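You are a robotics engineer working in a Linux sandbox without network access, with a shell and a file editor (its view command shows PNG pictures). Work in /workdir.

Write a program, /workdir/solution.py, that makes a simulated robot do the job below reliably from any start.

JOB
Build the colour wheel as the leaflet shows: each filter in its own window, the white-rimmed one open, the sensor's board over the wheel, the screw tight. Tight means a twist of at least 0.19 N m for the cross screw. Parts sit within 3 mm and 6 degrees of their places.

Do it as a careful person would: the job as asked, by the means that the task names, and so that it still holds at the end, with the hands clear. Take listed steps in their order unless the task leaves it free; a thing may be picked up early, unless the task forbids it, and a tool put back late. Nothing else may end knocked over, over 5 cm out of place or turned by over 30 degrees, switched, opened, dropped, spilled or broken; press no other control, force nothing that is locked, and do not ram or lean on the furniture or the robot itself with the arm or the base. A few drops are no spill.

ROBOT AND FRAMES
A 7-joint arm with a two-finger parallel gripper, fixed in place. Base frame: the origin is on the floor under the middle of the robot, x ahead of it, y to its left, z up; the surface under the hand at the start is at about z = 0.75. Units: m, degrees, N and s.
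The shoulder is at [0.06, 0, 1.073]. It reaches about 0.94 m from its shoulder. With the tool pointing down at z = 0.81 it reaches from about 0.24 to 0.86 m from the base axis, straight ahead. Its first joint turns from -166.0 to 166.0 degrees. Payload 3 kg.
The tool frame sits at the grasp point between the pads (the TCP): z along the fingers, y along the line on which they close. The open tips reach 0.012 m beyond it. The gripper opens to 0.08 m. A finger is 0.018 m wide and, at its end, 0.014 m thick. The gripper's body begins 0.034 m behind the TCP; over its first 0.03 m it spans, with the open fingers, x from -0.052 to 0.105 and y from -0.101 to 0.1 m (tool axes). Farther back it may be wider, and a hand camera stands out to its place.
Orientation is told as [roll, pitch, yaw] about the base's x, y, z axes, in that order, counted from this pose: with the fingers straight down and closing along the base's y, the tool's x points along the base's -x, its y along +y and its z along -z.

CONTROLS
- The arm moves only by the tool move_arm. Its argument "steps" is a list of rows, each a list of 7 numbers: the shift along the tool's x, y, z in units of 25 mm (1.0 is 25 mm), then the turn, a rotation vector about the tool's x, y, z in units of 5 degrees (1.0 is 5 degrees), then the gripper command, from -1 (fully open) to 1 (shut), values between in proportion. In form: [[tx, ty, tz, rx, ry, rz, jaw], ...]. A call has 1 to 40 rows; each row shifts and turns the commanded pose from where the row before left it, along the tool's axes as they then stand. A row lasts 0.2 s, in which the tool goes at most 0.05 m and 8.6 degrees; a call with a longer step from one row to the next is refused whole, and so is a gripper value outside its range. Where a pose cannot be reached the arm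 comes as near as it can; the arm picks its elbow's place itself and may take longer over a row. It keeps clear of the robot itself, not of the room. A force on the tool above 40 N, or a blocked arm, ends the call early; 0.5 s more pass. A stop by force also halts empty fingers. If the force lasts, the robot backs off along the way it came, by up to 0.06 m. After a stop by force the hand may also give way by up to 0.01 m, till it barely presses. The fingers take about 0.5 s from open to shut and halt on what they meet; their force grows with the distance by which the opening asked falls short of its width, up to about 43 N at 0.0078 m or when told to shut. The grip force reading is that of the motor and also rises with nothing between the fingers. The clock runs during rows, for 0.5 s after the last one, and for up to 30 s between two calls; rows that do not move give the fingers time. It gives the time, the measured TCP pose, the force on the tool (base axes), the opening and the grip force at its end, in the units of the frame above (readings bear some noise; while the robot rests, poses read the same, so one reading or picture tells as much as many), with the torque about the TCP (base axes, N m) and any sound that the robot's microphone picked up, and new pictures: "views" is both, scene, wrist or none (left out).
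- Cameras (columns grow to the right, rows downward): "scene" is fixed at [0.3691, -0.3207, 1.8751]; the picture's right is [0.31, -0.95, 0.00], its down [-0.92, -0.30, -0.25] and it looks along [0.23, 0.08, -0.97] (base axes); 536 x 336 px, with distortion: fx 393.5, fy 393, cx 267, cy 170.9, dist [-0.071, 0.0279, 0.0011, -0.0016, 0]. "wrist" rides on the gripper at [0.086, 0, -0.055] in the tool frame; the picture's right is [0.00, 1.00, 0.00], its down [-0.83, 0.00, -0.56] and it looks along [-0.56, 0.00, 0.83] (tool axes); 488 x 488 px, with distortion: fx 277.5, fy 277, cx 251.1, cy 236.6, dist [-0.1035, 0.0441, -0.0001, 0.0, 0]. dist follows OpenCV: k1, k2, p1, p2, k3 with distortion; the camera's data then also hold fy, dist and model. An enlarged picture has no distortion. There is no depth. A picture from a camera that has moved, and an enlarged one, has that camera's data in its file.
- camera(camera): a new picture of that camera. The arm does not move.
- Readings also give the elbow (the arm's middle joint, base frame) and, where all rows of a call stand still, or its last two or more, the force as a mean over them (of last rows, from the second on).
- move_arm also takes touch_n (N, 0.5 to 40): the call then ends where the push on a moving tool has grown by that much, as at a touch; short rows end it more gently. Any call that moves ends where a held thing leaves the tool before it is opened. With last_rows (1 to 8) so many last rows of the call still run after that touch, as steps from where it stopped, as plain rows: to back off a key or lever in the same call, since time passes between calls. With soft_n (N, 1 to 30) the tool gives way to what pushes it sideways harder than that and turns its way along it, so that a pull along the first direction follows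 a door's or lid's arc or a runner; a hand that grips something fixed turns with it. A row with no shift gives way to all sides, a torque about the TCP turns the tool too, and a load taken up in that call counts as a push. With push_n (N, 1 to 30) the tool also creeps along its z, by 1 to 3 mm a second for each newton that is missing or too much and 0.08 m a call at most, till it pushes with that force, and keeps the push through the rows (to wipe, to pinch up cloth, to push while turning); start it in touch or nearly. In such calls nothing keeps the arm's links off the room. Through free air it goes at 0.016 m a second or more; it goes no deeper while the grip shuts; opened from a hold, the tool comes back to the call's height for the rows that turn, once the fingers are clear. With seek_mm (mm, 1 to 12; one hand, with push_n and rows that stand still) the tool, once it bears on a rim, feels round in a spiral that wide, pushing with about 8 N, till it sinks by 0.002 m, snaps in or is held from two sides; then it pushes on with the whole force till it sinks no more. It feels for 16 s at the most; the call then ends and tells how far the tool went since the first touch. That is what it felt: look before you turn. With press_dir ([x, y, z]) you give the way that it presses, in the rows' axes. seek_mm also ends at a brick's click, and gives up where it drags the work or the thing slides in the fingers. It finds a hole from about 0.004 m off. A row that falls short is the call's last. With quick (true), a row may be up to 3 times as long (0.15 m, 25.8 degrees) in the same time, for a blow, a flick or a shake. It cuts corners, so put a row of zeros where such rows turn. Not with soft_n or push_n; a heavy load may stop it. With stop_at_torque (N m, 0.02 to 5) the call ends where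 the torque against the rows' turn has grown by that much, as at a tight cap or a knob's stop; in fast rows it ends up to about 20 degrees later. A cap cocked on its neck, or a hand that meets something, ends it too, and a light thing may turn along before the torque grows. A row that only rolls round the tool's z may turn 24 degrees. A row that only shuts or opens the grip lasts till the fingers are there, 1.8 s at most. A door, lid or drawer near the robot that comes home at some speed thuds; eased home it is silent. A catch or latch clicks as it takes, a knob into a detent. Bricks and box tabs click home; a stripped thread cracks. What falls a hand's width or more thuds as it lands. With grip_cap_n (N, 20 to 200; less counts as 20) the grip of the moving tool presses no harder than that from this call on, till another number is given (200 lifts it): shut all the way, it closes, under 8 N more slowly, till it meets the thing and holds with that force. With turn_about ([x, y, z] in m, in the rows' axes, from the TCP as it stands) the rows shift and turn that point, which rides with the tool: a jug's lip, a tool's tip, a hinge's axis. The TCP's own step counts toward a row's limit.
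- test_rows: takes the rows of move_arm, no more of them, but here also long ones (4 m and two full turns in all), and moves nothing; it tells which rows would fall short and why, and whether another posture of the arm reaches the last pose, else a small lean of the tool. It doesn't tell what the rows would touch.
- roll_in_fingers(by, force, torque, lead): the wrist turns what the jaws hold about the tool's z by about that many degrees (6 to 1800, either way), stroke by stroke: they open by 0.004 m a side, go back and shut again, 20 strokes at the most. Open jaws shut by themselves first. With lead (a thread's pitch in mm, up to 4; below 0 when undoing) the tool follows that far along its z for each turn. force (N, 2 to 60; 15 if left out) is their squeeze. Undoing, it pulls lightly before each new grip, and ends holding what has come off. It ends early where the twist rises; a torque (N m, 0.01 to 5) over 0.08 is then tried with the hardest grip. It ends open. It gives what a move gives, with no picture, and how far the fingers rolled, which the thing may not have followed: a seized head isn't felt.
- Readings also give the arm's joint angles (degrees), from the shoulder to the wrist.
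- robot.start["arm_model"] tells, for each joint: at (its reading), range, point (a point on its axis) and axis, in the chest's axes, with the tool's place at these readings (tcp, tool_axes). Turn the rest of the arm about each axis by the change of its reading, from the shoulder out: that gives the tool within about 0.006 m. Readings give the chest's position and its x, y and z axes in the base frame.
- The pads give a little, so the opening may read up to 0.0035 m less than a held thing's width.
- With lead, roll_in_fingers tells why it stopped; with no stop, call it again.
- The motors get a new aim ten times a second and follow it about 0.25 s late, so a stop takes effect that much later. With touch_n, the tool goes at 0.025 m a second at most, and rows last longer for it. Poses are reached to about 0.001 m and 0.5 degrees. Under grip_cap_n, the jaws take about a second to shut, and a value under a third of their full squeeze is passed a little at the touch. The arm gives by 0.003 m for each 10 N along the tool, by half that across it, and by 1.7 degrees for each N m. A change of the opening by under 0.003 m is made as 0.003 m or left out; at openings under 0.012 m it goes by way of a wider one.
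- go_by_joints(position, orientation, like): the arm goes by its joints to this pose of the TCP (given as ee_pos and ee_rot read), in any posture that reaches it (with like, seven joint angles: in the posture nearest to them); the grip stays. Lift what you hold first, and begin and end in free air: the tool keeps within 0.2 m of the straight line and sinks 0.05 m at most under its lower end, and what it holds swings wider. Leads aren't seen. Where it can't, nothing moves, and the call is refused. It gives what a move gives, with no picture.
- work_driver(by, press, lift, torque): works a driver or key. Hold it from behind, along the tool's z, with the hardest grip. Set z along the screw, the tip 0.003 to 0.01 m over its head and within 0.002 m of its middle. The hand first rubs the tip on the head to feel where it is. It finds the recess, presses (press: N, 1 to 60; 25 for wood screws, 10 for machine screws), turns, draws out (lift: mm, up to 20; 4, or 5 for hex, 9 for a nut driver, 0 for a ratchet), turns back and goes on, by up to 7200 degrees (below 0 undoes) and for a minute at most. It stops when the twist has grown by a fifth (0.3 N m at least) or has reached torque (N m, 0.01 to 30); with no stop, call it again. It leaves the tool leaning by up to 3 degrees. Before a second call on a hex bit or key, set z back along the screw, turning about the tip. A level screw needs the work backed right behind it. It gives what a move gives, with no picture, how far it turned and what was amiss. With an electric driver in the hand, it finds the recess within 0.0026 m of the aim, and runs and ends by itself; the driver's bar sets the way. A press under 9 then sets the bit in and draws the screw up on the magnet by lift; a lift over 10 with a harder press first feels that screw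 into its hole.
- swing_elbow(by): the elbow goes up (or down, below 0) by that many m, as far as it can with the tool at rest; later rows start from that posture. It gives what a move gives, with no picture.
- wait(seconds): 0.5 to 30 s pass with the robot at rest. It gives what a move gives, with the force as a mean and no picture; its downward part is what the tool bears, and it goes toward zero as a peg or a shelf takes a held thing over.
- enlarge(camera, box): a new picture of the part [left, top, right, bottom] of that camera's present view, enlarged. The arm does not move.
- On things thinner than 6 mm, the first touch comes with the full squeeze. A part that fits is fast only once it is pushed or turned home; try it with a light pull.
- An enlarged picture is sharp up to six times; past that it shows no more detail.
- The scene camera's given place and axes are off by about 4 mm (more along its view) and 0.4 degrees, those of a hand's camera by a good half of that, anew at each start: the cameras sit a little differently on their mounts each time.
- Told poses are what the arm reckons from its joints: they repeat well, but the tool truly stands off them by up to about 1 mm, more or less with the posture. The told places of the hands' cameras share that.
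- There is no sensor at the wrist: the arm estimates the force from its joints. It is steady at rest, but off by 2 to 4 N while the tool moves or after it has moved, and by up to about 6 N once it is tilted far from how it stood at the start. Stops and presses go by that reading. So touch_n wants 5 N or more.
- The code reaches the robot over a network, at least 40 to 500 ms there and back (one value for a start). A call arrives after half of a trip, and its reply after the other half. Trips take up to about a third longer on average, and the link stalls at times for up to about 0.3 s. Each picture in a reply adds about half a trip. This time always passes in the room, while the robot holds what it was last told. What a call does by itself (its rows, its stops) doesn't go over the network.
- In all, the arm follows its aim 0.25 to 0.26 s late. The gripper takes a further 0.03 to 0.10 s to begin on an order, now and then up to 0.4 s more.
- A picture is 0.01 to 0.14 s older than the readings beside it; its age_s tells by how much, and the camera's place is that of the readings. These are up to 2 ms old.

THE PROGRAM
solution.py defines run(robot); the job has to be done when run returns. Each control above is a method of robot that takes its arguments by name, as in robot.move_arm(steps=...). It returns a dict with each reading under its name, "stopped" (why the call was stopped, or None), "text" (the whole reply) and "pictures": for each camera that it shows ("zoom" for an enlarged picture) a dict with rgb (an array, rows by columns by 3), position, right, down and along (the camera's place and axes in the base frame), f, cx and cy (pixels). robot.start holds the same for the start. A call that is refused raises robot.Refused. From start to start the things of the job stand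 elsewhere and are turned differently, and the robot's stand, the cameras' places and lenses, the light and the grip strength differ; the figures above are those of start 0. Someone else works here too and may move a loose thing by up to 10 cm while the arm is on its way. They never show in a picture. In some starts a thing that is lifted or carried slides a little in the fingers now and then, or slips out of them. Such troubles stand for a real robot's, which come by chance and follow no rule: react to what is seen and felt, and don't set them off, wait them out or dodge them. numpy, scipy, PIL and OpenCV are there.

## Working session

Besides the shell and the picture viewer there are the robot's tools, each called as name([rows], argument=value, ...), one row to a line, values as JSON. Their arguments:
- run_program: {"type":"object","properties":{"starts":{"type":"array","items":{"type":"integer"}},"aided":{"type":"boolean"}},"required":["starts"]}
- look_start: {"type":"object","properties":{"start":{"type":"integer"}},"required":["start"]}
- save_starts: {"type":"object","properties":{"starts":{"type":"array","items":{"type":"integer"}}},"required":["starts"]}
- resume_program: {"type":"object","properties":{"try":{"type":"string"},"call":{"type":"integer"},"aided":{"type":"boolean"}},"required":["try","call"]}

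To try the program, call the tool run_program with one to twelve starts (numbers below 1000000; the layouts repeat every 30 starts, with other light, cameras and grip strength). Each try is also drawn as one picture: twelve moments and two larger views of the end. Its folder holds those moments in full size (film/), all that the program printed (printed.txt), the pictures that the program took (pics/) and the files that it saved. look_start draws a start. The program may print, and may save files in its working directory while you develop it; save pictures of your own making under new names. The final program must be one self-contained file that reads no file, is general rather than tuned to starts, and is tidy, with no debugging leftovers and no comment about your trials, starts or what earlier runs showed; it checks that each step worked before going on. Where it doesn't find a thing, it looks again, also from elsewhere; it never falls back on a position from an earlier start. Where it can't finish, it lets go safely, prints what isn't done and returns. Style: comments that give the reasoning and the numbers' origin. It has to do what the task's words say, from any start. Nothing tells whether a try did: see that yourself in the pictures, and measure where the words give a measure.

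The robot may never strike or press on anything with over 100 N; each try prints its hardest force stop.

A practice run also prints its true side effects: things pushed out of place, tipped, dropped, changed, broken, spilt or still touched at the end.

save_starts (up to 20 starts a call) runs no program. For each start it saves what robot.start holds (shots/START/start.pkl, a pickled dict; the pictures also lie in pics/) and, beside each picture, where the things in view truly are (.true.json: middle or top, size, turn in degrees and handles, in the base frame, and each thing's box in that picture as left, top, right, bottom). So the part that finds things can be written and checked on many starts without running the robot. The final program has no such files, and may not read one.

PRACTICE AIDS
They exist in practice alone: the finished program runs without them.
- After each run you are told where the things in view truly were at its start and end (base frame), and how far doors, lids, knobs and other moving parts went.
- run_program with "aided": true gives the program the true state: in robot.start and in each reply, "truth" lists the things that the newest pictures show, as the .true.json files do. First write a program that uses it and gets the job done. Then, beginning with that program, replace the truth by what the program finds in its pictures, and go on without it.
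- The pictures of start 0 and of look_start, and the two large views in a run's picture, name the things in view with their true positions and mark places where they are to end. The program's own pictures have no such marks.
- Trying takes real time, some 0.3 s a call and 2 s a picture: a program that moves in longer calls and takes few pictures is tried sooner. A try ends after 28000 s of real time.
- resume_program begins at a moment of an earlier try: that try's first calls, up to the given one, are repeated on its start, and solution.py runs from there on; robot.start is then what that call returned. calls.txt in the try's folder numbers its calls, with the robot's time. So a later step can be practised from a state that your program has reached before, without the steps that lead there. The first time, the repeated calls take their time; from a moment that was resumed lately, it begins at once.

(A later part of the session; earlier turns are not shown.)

View /workdir/tmp/a.png

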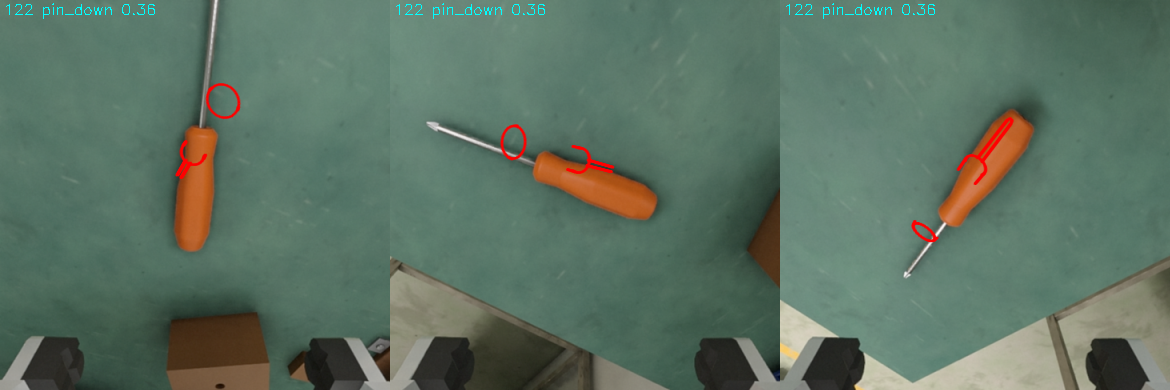

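```bash
cd /workdir && ls && wc -l src/* && cat build.py && cat src/10_geometry.py src/20_shape.py
```

```text
build.py
pics
runs
shots
solution.py
src
start0
tmp
    80 src/10_geometry.py
   160 src/20_shape.py
   194 src/30_things.py
   218 src/40_vision.py
   248 src/50_hand.py
   217 src/60_survey.py
   240 src/70_room.py
   390 src/80_job.py
   372 src/90_job.py
  2119 total
import sys,glob
s=''.join(open(f).read() for f in sorted(glob.glob('/workdir/src/[0-9]*.py'))).rstrip()+'\n'
for f in sys.argv[1:]: s+='\n\n'+open(f).read()
open('/workdir/solution.py','w').write(s); compile(s,'solution.py','exec')
import functools
import itertools

import cv2
import numpy as np
from scipy import ndimage
from scipy.spatial.transform import Rotation

# ----------------------------------------------------------------------------
# Poses. Lengths are in mm and angles in degrees; a pose is a 4 x 4 matrix.
# ----------------------------------------------------------------------------

UP = np.array([0.0, 0.0, 1.0])


def shift(x=0.0, y=0.0, z=0.0):
    pose = np.eye(4)
    pose[:3, 3] = x, y, z
    return pose


def turn(x=0.0, y=0.0, z=0.0):
    """The pose that turns by a rotation vector."""
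    pose = np.eye(4)
    pose[:3, :3] = cv2.Rodrigues(np.radians([float(x), float(y), float(z)]))[0]
    return pose


def nudge(six):
    return shift(*six[:3]) @ turn(*six[3:])


def inv(pose):
    out = np.eye(4)
    out[:3, :3] = pose[:3, :3].T
    out[:3, 3] = -pose[:3, :3].T @ pose[:3, 3]
    return out


def as_six(pose):
    """Shift and rotation vector of a pose: the inverse of nudge."""
    return np.r_[pose[:3, 3], Rotation.from_matrix(pose[:3, :3]).as_rotvec(degrees=True)]


def carry(pose, points):
    return np.asarray(points, float) @ pose[:3, :3].T + pose[:3, 3]


def unit(v):
    return v / np.maximum(np.linalg.norm(v, axis=-1, keepdims=True), 1e-9)


def length(v):
    return float(np.linalg.norm(v))


def wrap(angle, period=360.0):
    return (angle + period / 2) % period - period / 2


def bearing(v):
    return float(np.degrees(np.arctan2(v[1], v[0])))


def heading(angle):
    return np.array([np.cos(np.radians(angle)), np.sin(np.radians(angle)), 0.0])


def yaw_of(pose):
    return bearing(pose[:3, 0])


def tilt_of(pose):
    return float(np.degrees(np.arccos(np.clip(pose[2, 2], -1, 1))))


def upright(x, y, z, yaw=0.0):
    return shift(x, y, z) @ turn(z=yaw)


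# ----------------------------------------------------------------------------
# Shapes: the edges that a thing shows to a camera.
# ----------------------------------------------------------------------------

class Shape:
    """Sampled edges of a thing, and the solids that can hide them."""

    def __init__(self, step):
        self.step = step
        self.points = np.zeros((0, 3))
        self.tangents = np.zeros((0, 3))
        self.rounds = []
        self.prisms = []
        self.flanks = []        # cones and cylinders, whose outline depends on the viewpoint
        self.hulls = []         # the corners of each solid

    def _add(self, points, tangents):
        self.points = np.vstack([self.points, points])
        self.tangents = np.vstack([self.tangents, tangents])
        return self

    def line(self, a, b):
        a, b = np.array(a, float), np.array(b, float)
        n = max(1, int(length(b - a) / self.step))
        along = (np.arange(n)[:, None] + 0.5) / n
        return self._add(a + along * (b - a), np.tile(unit(b - a), (n, 1)))

    def circle(self, r, z, at=(0, 0), arc=(0, 360)):
        a = np.linspace(*np.radians(arc), max(14, int(2 * np.pi * r / self.step)), endpoint=False)
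        return self._add(np.c_[at[0] + r * np.cos(a), at[1] + r * np.sin(a), z + 0 * a],
                         np.c_[-np.sin(a), np.cos(a), 0 * a])

    def loop(self, corners, z):
        for a, b in zip(corners, np.roll(corners, -1, axis=0)):
            self.line([*a, z], [*b, z])
        return self

    def cylinder(self, r, z0, z1, at=(0, 0), bores=(), top=True, foot=True, flare=0.0):
        """An upright cylinder, wider at its top by the flare. A bore is a radius and a place."""
        at = np.array(at, float)
        self.rounds.append((at, min(r, r + flare), bores, z0, z1))
        self.flanks.append((at, r, flare / (z1 - z0), z0, z1))
        self.hulls.append(np.array([[*(at + radius * heading(a)[:2]), z] for a in range(0, 360, 20)
                                    for radius, z in ((r, z0), (r + flare, z1))]))
        if top:
            self.circle(r + flare, z1, at)
        if foot:
            self.circle(r, z0, at)
        return self

    def prism(self, corners, z0, z1, top=True, foot=True, sides=True):
        """A convex outline, given anticlockwise, drawn up from z0 to z1."""
        corners = np.array(corners, float)
        side = unit(np.roll(corners, -1, axis=0) - corners)
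        normals = np.c_[side[:, 1], -side[:, 0]]
        self.prisms.append((normals, (normals * corners).sum(1), z0, z1))
        self.hulls.append(np.array([[*corner, z] for corner in corners for z in (z0, z1)]))
        if top:
            self.loop(corners, z1)
        if foot:
            self.loop(corners, z0)
        for corner in corners if sides else []:
            self.line([*corner, z0], [*corner, z1])
        return self

    def bounds(self):
        """The corners of a box round all the solids."""
        corners = np.vstack(self.hulls)
        return np.array(list(itertools.product(*zip(corners.min(0), corners.max(0)))))

    def hides(self, points, eye, skin=0.08):
        """Which points lie behind a solid, as seen from the eye.

        The solids are shrunk by the skin, so that no edge hides itself.
        """
        ray = unit(eye - points)
        ray = np.where(np.abs(ray) < 1e-6, 1e-6, ray)
        hidden = np.zeros(len(points), bool)

        def between(z0, z1):
            t = (np.array([[z0 + skin], [z1 - skin]]) - points[:, 2]) / ray[:, 2]
            return np.maximum(t.min(0), 0), t.max(0)

        def within(at, r):
            d, v = points[:, :2] - at, ray[:, :2]
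            a, b = (v * v).sum(1), (d * v).sum(1)
            root = np.sqrt(np.maximum(b * b - a * ((d * d).sum(1) - r * r), 0))
            return (-b - root) / a, (-b + root) / a

        for at, r, bores, z0, z1 in self.rounds:
            (near, far), (enter, leave) = between(z0, z1), within(at, r - skin)
            near, far = np.maximum(near, enter), np.minimum(far, leave)
            hit = near < far
            for bore, middle in bores:
                enter, leave = within(middle, bore + skin)
                hit &= (near < enter) | (far > leave)
            hidden |= hit
        for normals, offsets, z0, z1 in self.prisms:
            near, far = between(z0, z1)
            rate = ray[:, :2] @ normals.T
            t = (offsets - skin - points[:, :2] @ normals.T) / np.where(rate == 0, 1e-9, rate)
            hidden |= (np.maximum(near, np.where(rate < 0, t, -np.inf).max(1))
                       < np.minimum(far, np.where(rate >= 0, t, np.inf).min(1)))
        return hidden

    def edges(self, eye):
        """All edge points and tangents, with the flanks of the cylinders."""
        points, tangents = [self.points], [self.tangents]
        for at, r, slope, z0, z1 in self.flanks:
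            d = eye[:2] - at
            cos = (r + slope * (eye[2] - z0)) / max(length(d), 1e-6)
            n = max(1, int(1.5 * (z1 - z0) / self.step))
            up = (z1 - z0) * (np.arange(n)[:, None] + 0.5) / n
            for side in (-1, 1) if abs(cos) < 1 else ():
                out = heading(bearing(d) + side * np.degrees(np.arccos(cos)))
                points.append([*at, z0] + r * out + up * (UP + slope * out))
                tangents.append(np.tile(unit(UP + slope * out), (n, 1)))
        return np.vstack(points), np.vstack(tangents)

    def distance(self, points):
        """How far each point is from the solids, at least; below zero inside them."""
        xy, z = points[:, :2], points[:, 2]
        solids = [(np.hypot(*(xy - at).T) - r, z0, z1) for at, r, _, z0, z1 in self.rounds]
        solids += [((normals @ xy.T - offsets[:, None]).max(0), z0, z1)
                   for normals, offsets, z0, z1 in self.prisms]
        return np.min([np.maximum(aside, np.maximum(z0 - z, z - z1))
                       for aside, z0, z1 in solids], axis=0)


def rectangle(x0, x1, y0, y1, cut=0.0):
    """Corners of a rectangle, anticlockwise, with its corners cut off if asked."""
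    if not cut:
        return [(x0, y0), (x1, y0), (x1, y1), (x0, y1)]
    return [(x0 + cut, y0), (x1 - cut, y0), (x1, y0 + cut), (x1, y1 - cut),
            (x1 - cut, y1), (x0 + cut, y1), (x0, y1 - cut), (x0, y0 + cut)]


def ring(r, z, at=(0, 0)):
    """Twelve points on a level circle."""
    return np.array([r * heading(a) + [*at, z] for a in range(15, 360, 30)])


def boxes_shape(boxes):
    shape = Shape(5.0)
    for x, y, z in boxes:
        shape.prism(rectangle(*x, *y), *z, top=False, sides=False)
    return shape


def boxes_cloud(boxes, spacing):
    """Points on the boxes' faces."""
    clouds = []
    for ranges in boxes:
        ticks = [np.linspace(a, b, int((b - a) / spacing) + 2) for a, b in ranges]
        points = np.stack(np.meshgrid(*ticks), -1).reshape(-1, 3)
        clouds.append(points[((points == points[0]) | (points == points[-1])).any(1)])
    return np.vstack(clouds)
```

```bash
cd /workdir && cat src/30_things.py src/40_vision.py
```

```text
# ----------------------------------------------------------------------------
# The things of the job. Their sizes were measured with the hand camera. Each
# has its origin under its middle, on the face that it stands on.
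# ----------------------------------------------------------------------------

TABLE = 750.0

# The stand's frame: origin on the table under the shaft, x to the right and y
# to the back as in the leaflet's view from above.
PLATE_TOP, FLAT_TOP, SHAFT_TOP, PIN_TOP = 45.0, 71.0, 82.0, 53.0
PLATE = rectangle(-80, 130, -78, 78, 8)
PINS = [(85, -14), (85, -2), (87, 34), (119, 66)]
WINDOW_CIRCLE = 50.0
# Anticlockwise from the white-rimmed window, as the leaflet has them.
COLOURS = ["red", "orange", "yellow", "green", "teal", "blue", "purple", "pink"]


def window(k):
    """Middle of the wheel's k-th window; the white-rimmed one, 0, faces the shaft's flat."""
    return WINDOW_CIRCLE * heading(-90 + 40 * k)[:2]


def stand_shape():
    shape = Shape(2.5).prism(PLATE, PLATE_TOP - 3, PLATE_TOP, sides=False)
    shape.step = 1.2
    shape.circle(12, PLATE_TOP, window(0))
    for at in [(120, -67), (-70, -67), (-70, 67), (55, 67)]:
        shape.cylinder(4.2, PLATE_TOP, PLATE_TOP + 1.8, at, foot=False)
    for at in PINS:
        shape.cylinder(1.52, PLATE_TOP, PIN_TOP - 0.7, at)
    shape.cylinder(6.9, PLATE_TOP, FLAT_TOP, top=False, foot=False)
    shape.cylinder(4.15, FLAT_TOP, SHAFT_TOP - 0.4, foot=False).circle(2.7, SHAFT_TOP)
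    return shape


def wheel_shape():
    bores = [(12.3, window(k)) for k in range(9)]
    shape = Shape(2.0).cylinder(69, 0, 4, bores=bores).circle(17.05, 4.1, window(0))
    for r, at in bores:
        shape.circle(r, 3.1, at).circle(r, 1.0, at)
    shape.step = 1.0
    shape.cylinder(14, 4.6, 14.5).cylinder(13.5, 14.5, 15, foot=False)
    return shape.circle(7.3, 15, arc=(-45, 225)).line([-4.5, -5.4, 15], [4.5, -5.4, 15])


def spacer_shape():
    shape = Shape(0.9).cylinder(12, 0.5, 11.5, bores=[(7.8, (0, 0))])
    shape.cylinder(11.5, 11.5, 12, bores=[(8.3, (0, 0))], foot=False)
    return shape.circle(8.3, 12).circle(7.3, 11).circle(7.3, 1)


def filter_shape():
    return Shape(0.9).cylinder(14, 6, 15.5).cylinder(12, 1.2, 6, top=False).circle(11.15, 16)


def fan_shape():
    shape = Shape(1.2).prism(rectangle(-20.5, 20.5, -20.5, 20.5, 2), 0, 15, foot=True)
    for at in rectangle(-16, 16, -16, 16):
        shape.circle(2.1, 15, at)
    return shape.circle(17.3, 15).circle(7, 14.5)


def sensor_shape():
    """The origin is between its two pin holes; the board overhangs towards -x."""
    shape = Shape(0.9).prism(rectangle(-9, 9, -12, 12, 2), 0, 10.4, top=False, foot=True)
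    shape.prism(rectangle(-8.85, 8.85, -11.9, 11.9), 10.4, 21.8, top=False, foot=True)
    shape.prism(rectangle(-18.25, 8.95, -12, 12), 21.8, 23.6, foot=True)
    shape.prism(rectangle(0, 6.05, -8, 8), 23.6, 27.9, foot=True)
    return shape.prism(rectangle(-17.6, -12.65, -3, 3), 23.6, 25, foot=True)


def driver_shape():
    """The origin is its tip. The handle's six-sided middle has no outline of fixed width."""
    shape = Shape(1.0).cylinder(1, 0, 5, flare=2, top=False, foot=False)
    shape.cylinder(3, 5, 88, top=False, foot=False).cylinder(12.3, 91, 110, flare=-1.2, top=False)
    shape.prism(ring(15, 0)[:, :2], 125, 177, top=False, foot=False, sides=False)
    return shape.cylinder(12.6, 185, 189.3, flare=-1.1, foot=False)


def box(x, y, z):
    return Shape(3.0).prism(rectangle(-x / 2, x / 2, -y / 2, y / 2), 0, z, foot=True)


STAND = stand_shape()
# The board with its two tabs, and the space between it and the plate.
FOOT = (Shape(3.0).prism(rectangle(-90, 140, -85, 85), 0, 10).prism(PLATE, 10, PLATE_TOP - 3)
        .prism(rectangle(-112, 162, -12, 12), 0, 6))
HOLDER = Shape(1.5).prism(rectangle(-26, 26, -20, 20, 2), 0, 16, sides=False).circle(2.85, 16)
BLOCK = box(105, 70, 70).circle(5.3, 70)
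BLOCK_WITH_DRIVER = box(105, 70, 70).cylinder(14, 95, 196)
BIN = box(260, 170, 110)
LEAFLET = Shape(5.0).prism(rectangle(-210, 210, 0, 323), -30, 0, foot=False, sides=False)
LEAFLET_SLOPE = shift(z=2) @ turn(x=60)


def hsv(rgb):
    """Hue in degrees, saturation and value from 0 to 1."""
    rgb = np.asarray(rgb, np.float32) / 255
    out = cv2.cvtColor(rgb.reshape(1, -1, 3), cv2.COLOR_RGB2HSV).reshape(rgb.shape)
    return out[..., 0], out[..., 1], out[..., 2]


def coloured(middle, spread, least, most=1.0):
    """A test for a range of hue and of saturation."""
    return lambda hue, saturation, value: ((np.abs(wrap(hue - middle)) < spread) & (value > 0.06)
                                           & (saturation > least) & (saturation <= most))


def is_pale(hue, saturation, value):
    # Glare makes the green table pale too, so greenish things must be nearly grey.
    return (saturation < np.where(np.abs(hue - 155) < 45, 0.17, 0.33)) & (value > 0.2)


def is_dark(hue, saturation, value):
    return (value < 0.15) | ((value < 0.45) & (saturation < 0.3))


is_table = coloured(155, 35, 0.2)
is_wood = coloured(26, 16, 0.35)
is_brass = coloured(45, 18, 0.35)
is_board = coloured(140, 35, 0.25)
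FILTER_TESTS = {"red": coloured(1, 12, 0.64), "orange": coloured(27, 13, 0.5),
                "yellow": coloured(54, 14, 0.5), "green": coloured(125, 20, 0.45),
                "teal": coloured(180, 17, 0.55), "blue": coloured(227, 20, 0.5),
                "purple": coloured(275, 22, 0.45), "pink": coloured(333, 22, 0.25, 0.66)}


class Part:
    """A part: how it looks, where it is gripped and where it goes.

    paint: points on it, each group with the test that its colour passes.
    width, tips: it is gripped across this width (along its y), with the
        fingertips this high above its foot.
    seat: its place in the stand's frame.
    entry, clear: how far above the seat it can first catch on something, and
        from where on it is free to move sideways.
    period: the turn after which it fits again; 0 if it is round.
    faces: the turn after which it can be gripped again; 0 if it is round there.
    """

    def __init__(self, name, shape, paint, width, tips, seat, entry, clear, period=0, faces=0):
        self.name, self.shape, self.paint = name, shape, paint
        self.width, self.tips, self.period, self.faces = width, tips, period, faces
        self.seat, self.entry, self.clear = shift(*seat), entry, clear
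        self.turns = [turn(z=yaw) for yaw in range(0, 360, period or 10)]
        self.corners = np.vstack(shape.hulls)
        self.cloud = boxes_cloud([shape.bounds[[0, -1]].T], 10)
        self.height = self.corners[:, 2].max()
        self.radius = np.hypot(*self.corners[:, :2].T).max()
        self.middle = UP * max(self.height / 2, tips - 25)      # of its bulk
        self.extent = np.hypot(self.radius, self.middle[2])
        # The diameter of a disc as large as the part looks from some 20 degrees aside.
        area = cv2.contourArea(cv2.convexHull(self.corners[:, :2].astype(np.float32)))
        self.size = np.sqrt(4 / np.pi * (area + 0.35 * self.height * np.sqrt(area)))


SPACER = Part("shaft spacer", spacer_shape(), [(ring(10, 12), is_pale)],
              width=24, tips=2.5, seat=(0, 0, PLATE_TOP), entry=26, clear=37)
WHEEL = Part("wheel disc", wheel_shape(),
             [(ring(30, 4), is_dark), (ring(15, 4, window(0)), is_pale)],
             width=28, tips=6, seat=(0, 0, 57), entry=14, clear=25, period=360)
WHEEL_PLAY = 16         # its bore's flat lets it turn this far each way on the shaft
FILTER_SKIN = np.vstack([ring(7, 15.6), ring(12.5, 16), ring(13, 12)])
FILTERS = {colour: Part(colour + " filter", filter_shape(), [(FILTER_SKIN, FILTER_TESTS[colour])],
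                        width=28, tips=7.5, seat=(*window(k + 1), 55), entry=6, clear=17)
           for k, colour in enumerate(COLOURS)}
DISC = Part("retaining disc",
            Shape(1.2).cylinder(38.5, 0, 1.5).cylinder(12, 1.7, 11)
            .cylinder(11.5, 11, 11.5, foot=False).circle(4.45, 11.5),
            [(ring(27, 1.5), is_pale), (ring(8, 11.5), is_brass)],
            width=24, tips=3.5, seat=(0, 0, 72), entry=10, clear=10)
SCREW = Part("cross screw",
             Shape(0.4).cylinder(5.5, 13.9, 16.8).cylinder(3, 1.2, 13.9, top=False).circle(4.4, 18),
             [(ring(3.8, 18), is_pale)],
             width=11, tips=12, seat=(0, 0, 75), entry=7, clear=9)
HEAD = 13.9             # from the screw's tip to the underside of its head
SCREW_TRAVEL = SCREW.seat[2, 3] + HEAD - DISC.seat[2, 3] - DISC.height
FAN = Part("cooling fan", fan_shape(), [(ring(19, 15), is_dark), (ring(4, 15), is_pale)],
           width=41, tips=3.5, seat=(103, 50, PLATE_TOP), entry=8, clear=8, period=90, faces=90)
SENSOR = Part("home sensor", sensor_shape(),
              [(ring(1.5, 28, (3, 0)), is_pale), (ring(2.5, 23.6, (-9, 0)), is_board)],
              width=24, tips=8, seat=(85, -8, PLATE_TOP), entry=8, clear=8, period=360, faces=90)
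# It stands square in its block, with two of its handle's flats along the block.
DRIVER = Part("screwdriver", driver_shape(), [(ring(8, 190), is_wood)],
              width=28, tips=155, seat=(0, 0, 6), entry=64, clear=64, faces=60)
# The holes in which the screwdriver stands by itself: what they are in, their bottom and mouth.
SOCKETS = {BLOCK: ("tool block", 6.0, 70.0), HOLDER: ("screw holder", 8.0, 16.0)}
# The leaflet's steps 2 to 8.
PARTS = [SPACER, WHEEL,
         *(FILTERS[colour] for colour in ("green", "yellow", "orange", "red")),
         *(FILTERS[colour] for colour in ("pink", "purple", "blue", "teal")),
         DISC, SCREW, FAN, SENSOR]


# ----------------------------------------------------------------------------
# Pictures, and fitting shapes to them.
# ----------------------------------------------------------------------------

def told_pose(picture):
    """The camera's pose as told: x right, y down, z along the view."""
    pose = shift(*(1000 * np.asarray(picture["position"])))
    u, _, vt = np.linalg.svd(np.c_[picture["right"], picture["down"], picture["along"]])
    pose[:3, :3] = u @ vt
    return pose


class View:
    """An enlarged picture (these have no distortion) with its camera."""

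    def __init__(self, picture, correction):
        self.told = told_pose(picture)
        self.pose = self.told @ correction
        self.f = picture["f"]
        self.centre = np.array([picture["cx"], picture["cy"]])
        self.rgb = np.asarray(picture["rgb"], np.uint8)
        self.size = np.array(self.rgb.shape[1::-1])
        # The root lifts edges among dark things to the weight of bright ones.
        self.tone = 16 * np.sqrt(self.rgb.astype(np.float32) + 8)
        self.blockers = []          # (shape, pose) of what stands in the way
        self.open = np.pad(np.ones(self.size[::-1] - 4, bool), 2)   # pixels that show the room
        self._blurred = {}

    @property
    def eye(self):
        return self.pose[:3, 3]

    def project(self, points):
        local = carry(inv(self.pose), points)
        return self.centre + self.f * local[..., :2] / np.maximum(local[..., 2:], 1.0)

    def on_plane(self, pixels, z):
        flat = (np.asarray(pixels, float) - self.centre) / self.f
        ray = flat @ self.pose[:3, :2].T + self.pose[:3, 2]
        return self.eye + ray * (z - self.eye[2]) / np.minimum(ray[..., 2:], -1e-3)

    def scale(self, point):
        """Pixels per mm at a point."""
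        return self.f / max(1.0, (point - self.eye) @ self.pose[:3, 2])

    def blurred(self, sigma):
        sigma = round(sigma, 1)
        if sigma not in self._blurred:
            self._blurred[sigma] = cv2.GaussianBlur(self.tone, (0, 0), sigma)
        return self._blurred[sigma]

    def shows(self, points, own=None):
        """Which points are in the picture, and behind nothing but their own shape."""
        pixels = self.project(points)
        seen = ((pixels > 4) & (pixels < self.size - 5)).all(1)
        for shape, pose in self.blockers:
            if shape is own or not seen.any():
                continue
            frame = self.project(carry(pose, shape.bounds))
            near = seen & ((pixels > frame.min(0) - 9) & (pixels < frame.max(0) + 9)).all(1)
            if near.any():
                back = inv(pose)
                seen[near] = ~shape.hides(carry(back, points[near]), carry(back, self.eye), -0.4)
        return seen

    def outline(self, shape, pose):
        """Visible edge points in the shape's frame, their pixels and the normals there."""
        eye = carry(inv(pose), self.eye)
        points, tangents = shape.edges(eye)
        keep = ~shape.hides(points, eye) & self.shows(carry(pose, points), shape)
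        points, tangents = points[keep], tangents[keep]
        pixels = self.project(carry(pose, points))
        along = self.project(carry(pose, points + 0.05 * tangents)) - pixels
        # An edge seen end on has no direction in the picture.
        keep = np.linalg.norm(along, axis=1) > 0.0125 * self.scale(pose[:3, 3])
        along = unit(along[keep])
        return points[keep], pixels[keep], np.c_[-along[:, 1], along[:, 0]]

    def silhouette(self, shape, pose):
        mask = np.zeros(self.open.shape, np.uint8)
        for corners in shape.hulls:
            pixels = self.project(carry(pose, corners)).clip(-9000, 9000)
            cv2.fillConvexPoly(mask, cv2.convexHull((8 * pixels).astype(np.int32)), 1, shift=3)
        return mask.view(bool)

    def colour(self, points, glossy):
        """The median colour at the points.

        Glare bleaches glossy things, so only the most saturated fifth of their points counts.
        """
        colours = sample(cv2.blur(self.rgb, (3, 3)), self.project(points)[None])[0]
        saturation = hsv(colours)[1]
        return np.median(colours[saturation >= np.percentile(saturation, 80 * glossy)], axis=0)

    def edge_field(self, sigma):
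        """Edge directions as doubled angles, so that dark to light equals light to dark."""
        dx, dy = (cv2.Sobel(self.blurred(sigma), cv2.CV_32F, *order) * sigma / 8
                  for order in ((1, 0), (0, 1)))
        strength = (dx * dx + dy * dy).mean(2)
        field = np.dstack([(dx * dx - dy * dy).mean(2), 2 * (dx * dy).mean(2)])
        return field / ((strength + 16) ** 0.8)[..., None]      # faint edges count nearly as much


def sample(image, pixels):
    pixels = pixels.astype(np.float32)
    return cv2.remap(image, pixels[..., 0], pixels[..., 1], cv2.INTER_LINEAR,
                     borderMode=cv2.BORDER_REPLICATE)


def find_edges(view, pixels, normals, reach):
    """Offset of the best edge along each normal (pixels) and its weight, 0 to 1."""
    sigma = max(0.8, reach / 6)
    step = sigma / 2
    offsets = step * np.arange(-int(reach / step) - 3, int(reach / step) + 4)
    line = pixels[:, None] + offsets[None, :, None] * normals[:, None]
    aside = 1.3 * sigma * np.c_[normals[:, 1], -normals[:, 0]][:, None]
    profile = sum(sample(view.blurred(sigma), line + k * aside) for k in (-1, 0, 1)) / 3
    slope = np.sqrt(((profile[:, 4:] - profile[:, :-4]) ** 2).mean(2))
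    before, here, after, offsets = slope[:, :-2], slope[:, 1:-1], slope[:, 2:], offsets[3:-3]
    peak = (here >= before) & (here > after)
    best = (peak * np.sqrt(here) * np.exp(-(offsets / reach) ** 2)).argmax(1)
    a, b, c, peak = (v[np.arange(len(best)), best] for v in (before, here, after, peak))
    fine = np.clip(0.5 * (a - c) / np.minimum(a - 2 * b + c, -1e-6), -1, 1)
    # Grain makes steps of up to about 2 tone values; real edges make 5 and more.
    return offsets[best] + step * fine, peak * np.clip((b - 1.5) / 5, 0, 1)


def fit(views, shape, pose, slack, reach=2.0, pivot=(0, 0, 0), level=False):
    """Draw a shape onto the edges in the views, from up to `reach` mm off.

    `slack` tells how far the pose may plausibly move in each of its own six
    directions, or with `level` in the room's (mm and degrees, turning about the
    pivot; 0 holds it).
    Gives the pose and the share of the visible outline that was found.
    """
    slack = np.array(slack, float)
    free = slack > 0
    moved = np.zeros(6)
    finest = 1.6 / max(view.scale(carry(pose, pivot)) for view in views)
    share = 0.0
    for mm in [reach] + list(np.geomspace(max(reach, finest), finest, 6)) + [finest]:
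        rows, gaps, weights, spans = [], [], [], []
        for view in views:
            points, pixels, normals = view.outline(shape, pose)
            if len(points) < 8:
                continue
            span = max(2.0, mm * view.scale(carry(pose, pivot)))
            gap, weight = find_edges(view, pixels, normals, span)
            to_camera = inv(view.pose) @ pose
            local = carry(to_camera, points)
            pull = np.c_[normals, -(normals * local[:, :2]).sum(1) / local[:, 2]]
            pull = pull * view.f / local[:, 2:] @ to_camera[:3, :3]
            rows.append(np.c_[pull, np.radians(np.cross(points - pivot, pull))])
            gaps.append(gap)
            weights.append(weight)
            spans.append(np.full(len(gap), span))
        if not rows:
            return pose, 0.0
        rows, gaps, weights, spans = (np.concatenate(v) for v in (rows, gaps, weights, spans))
        axes = np.kron(np.eye(2), pose[:3, :3].T if level else np.eye(3))
        rows = rows @ axes
        change = np.zeros(6)
        for _ in range(3):
            rest = gaps - rows @ change
            weight = weights / (1 + (rest / (0.3 * spans)) ** 2) / (0.5 * spans) ** 2
            a = rows[:, free]
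            change[free] = np.linalg.solve(
                a.T @ (a * weight[:, None]) + np.diag(slack[free] ** -2.0),
                a.T @ (weight * gaps) - moved[free] / slack[free] ** 2)
        moved += change
        pose = pose @ shift(*pivot) @ nudge(axes @ change) @ inv(shift(*pivot))
        share = float(np.mean(np.minimum(1, 2 * weights) * (np.abs(gaps - rows @ change) < 1.2)))
    return pose, share


def best_fit(views, shape, guesses, *settings, **named):
    return max((fit(views, shape, guess, *settings, **named) for guess in guesses),
               key=lambda item: item[1], default=(None, 0.0))


def search(views, shape, poses, offsets, step, count=3):
    """Try the poses at all the offsets, which lie `step` mm apart, and give the best.

    A pose scores by how well the pictures' edges run along the shape's own.
    """
    middle = carry(poses[0], shape.points.mean(0))
    fields = [view.edge_field(max(0.8, 0.5 * step * view.scale(middle))) for view in views]
    scored = []
    for pose in poses:
        score, seen = np.zeros(len(offsets)), 0
        for view, field in zip(views, fields):
            points, _, normals = view.outline(shape, pose)
            if len(points) < 20:
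                continue
            some = np.linspace(0, len(points) - 1, min(len(points), 200 // len(views))).astype(int)
            local = carry(inv(view.pose) @ pose, points[some])
            x, y, z = (np.float32(local.T[:, None])
                       + np.float32((offsets @ view.pose[:3, :3]).T[..., None]))
            zoom = np.float32(view.f) / np.maximum(z, 5)
            met = cv2.remap(field, x * zoom + np.float32(view.centre[0]),
                            y * zoom + np.float32(view.centre[1]), cv2.INTER_LINEAR)
            nx, ny = normals[some].T
            wanted = np.float32(np.c_[nx * nx - ny * ny, 2 * nx * ny]).ravel()
            score += met.reshape(len(offsets), -1) @ wanted * len(points) / len(some)
            seen += len(points)
        for _ in range(min(count, 3, len(offsets)) if seen else 0):
            best = score.argmax()
            scored.append((score[best] / seen, shift(*offsets[best]) @ pose))
            score[np.linalg.norm(offsets - offsets[best], axis=1) < 2.5 * step] = -np.inf
    return [pose for _, pose in sorted(scored, key=lambda item: -item[0])[:count]]


def grid(span, step, axes=np.eye(3)[:2]):
    """Offsets of up to `span` along each of the axes."""
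    ticks = step * np.arange(-int(span / step), int(span / step) + 1)
    return np.array(list(itertools.product(ticks, repeat=len(axes)))) @ axes
```

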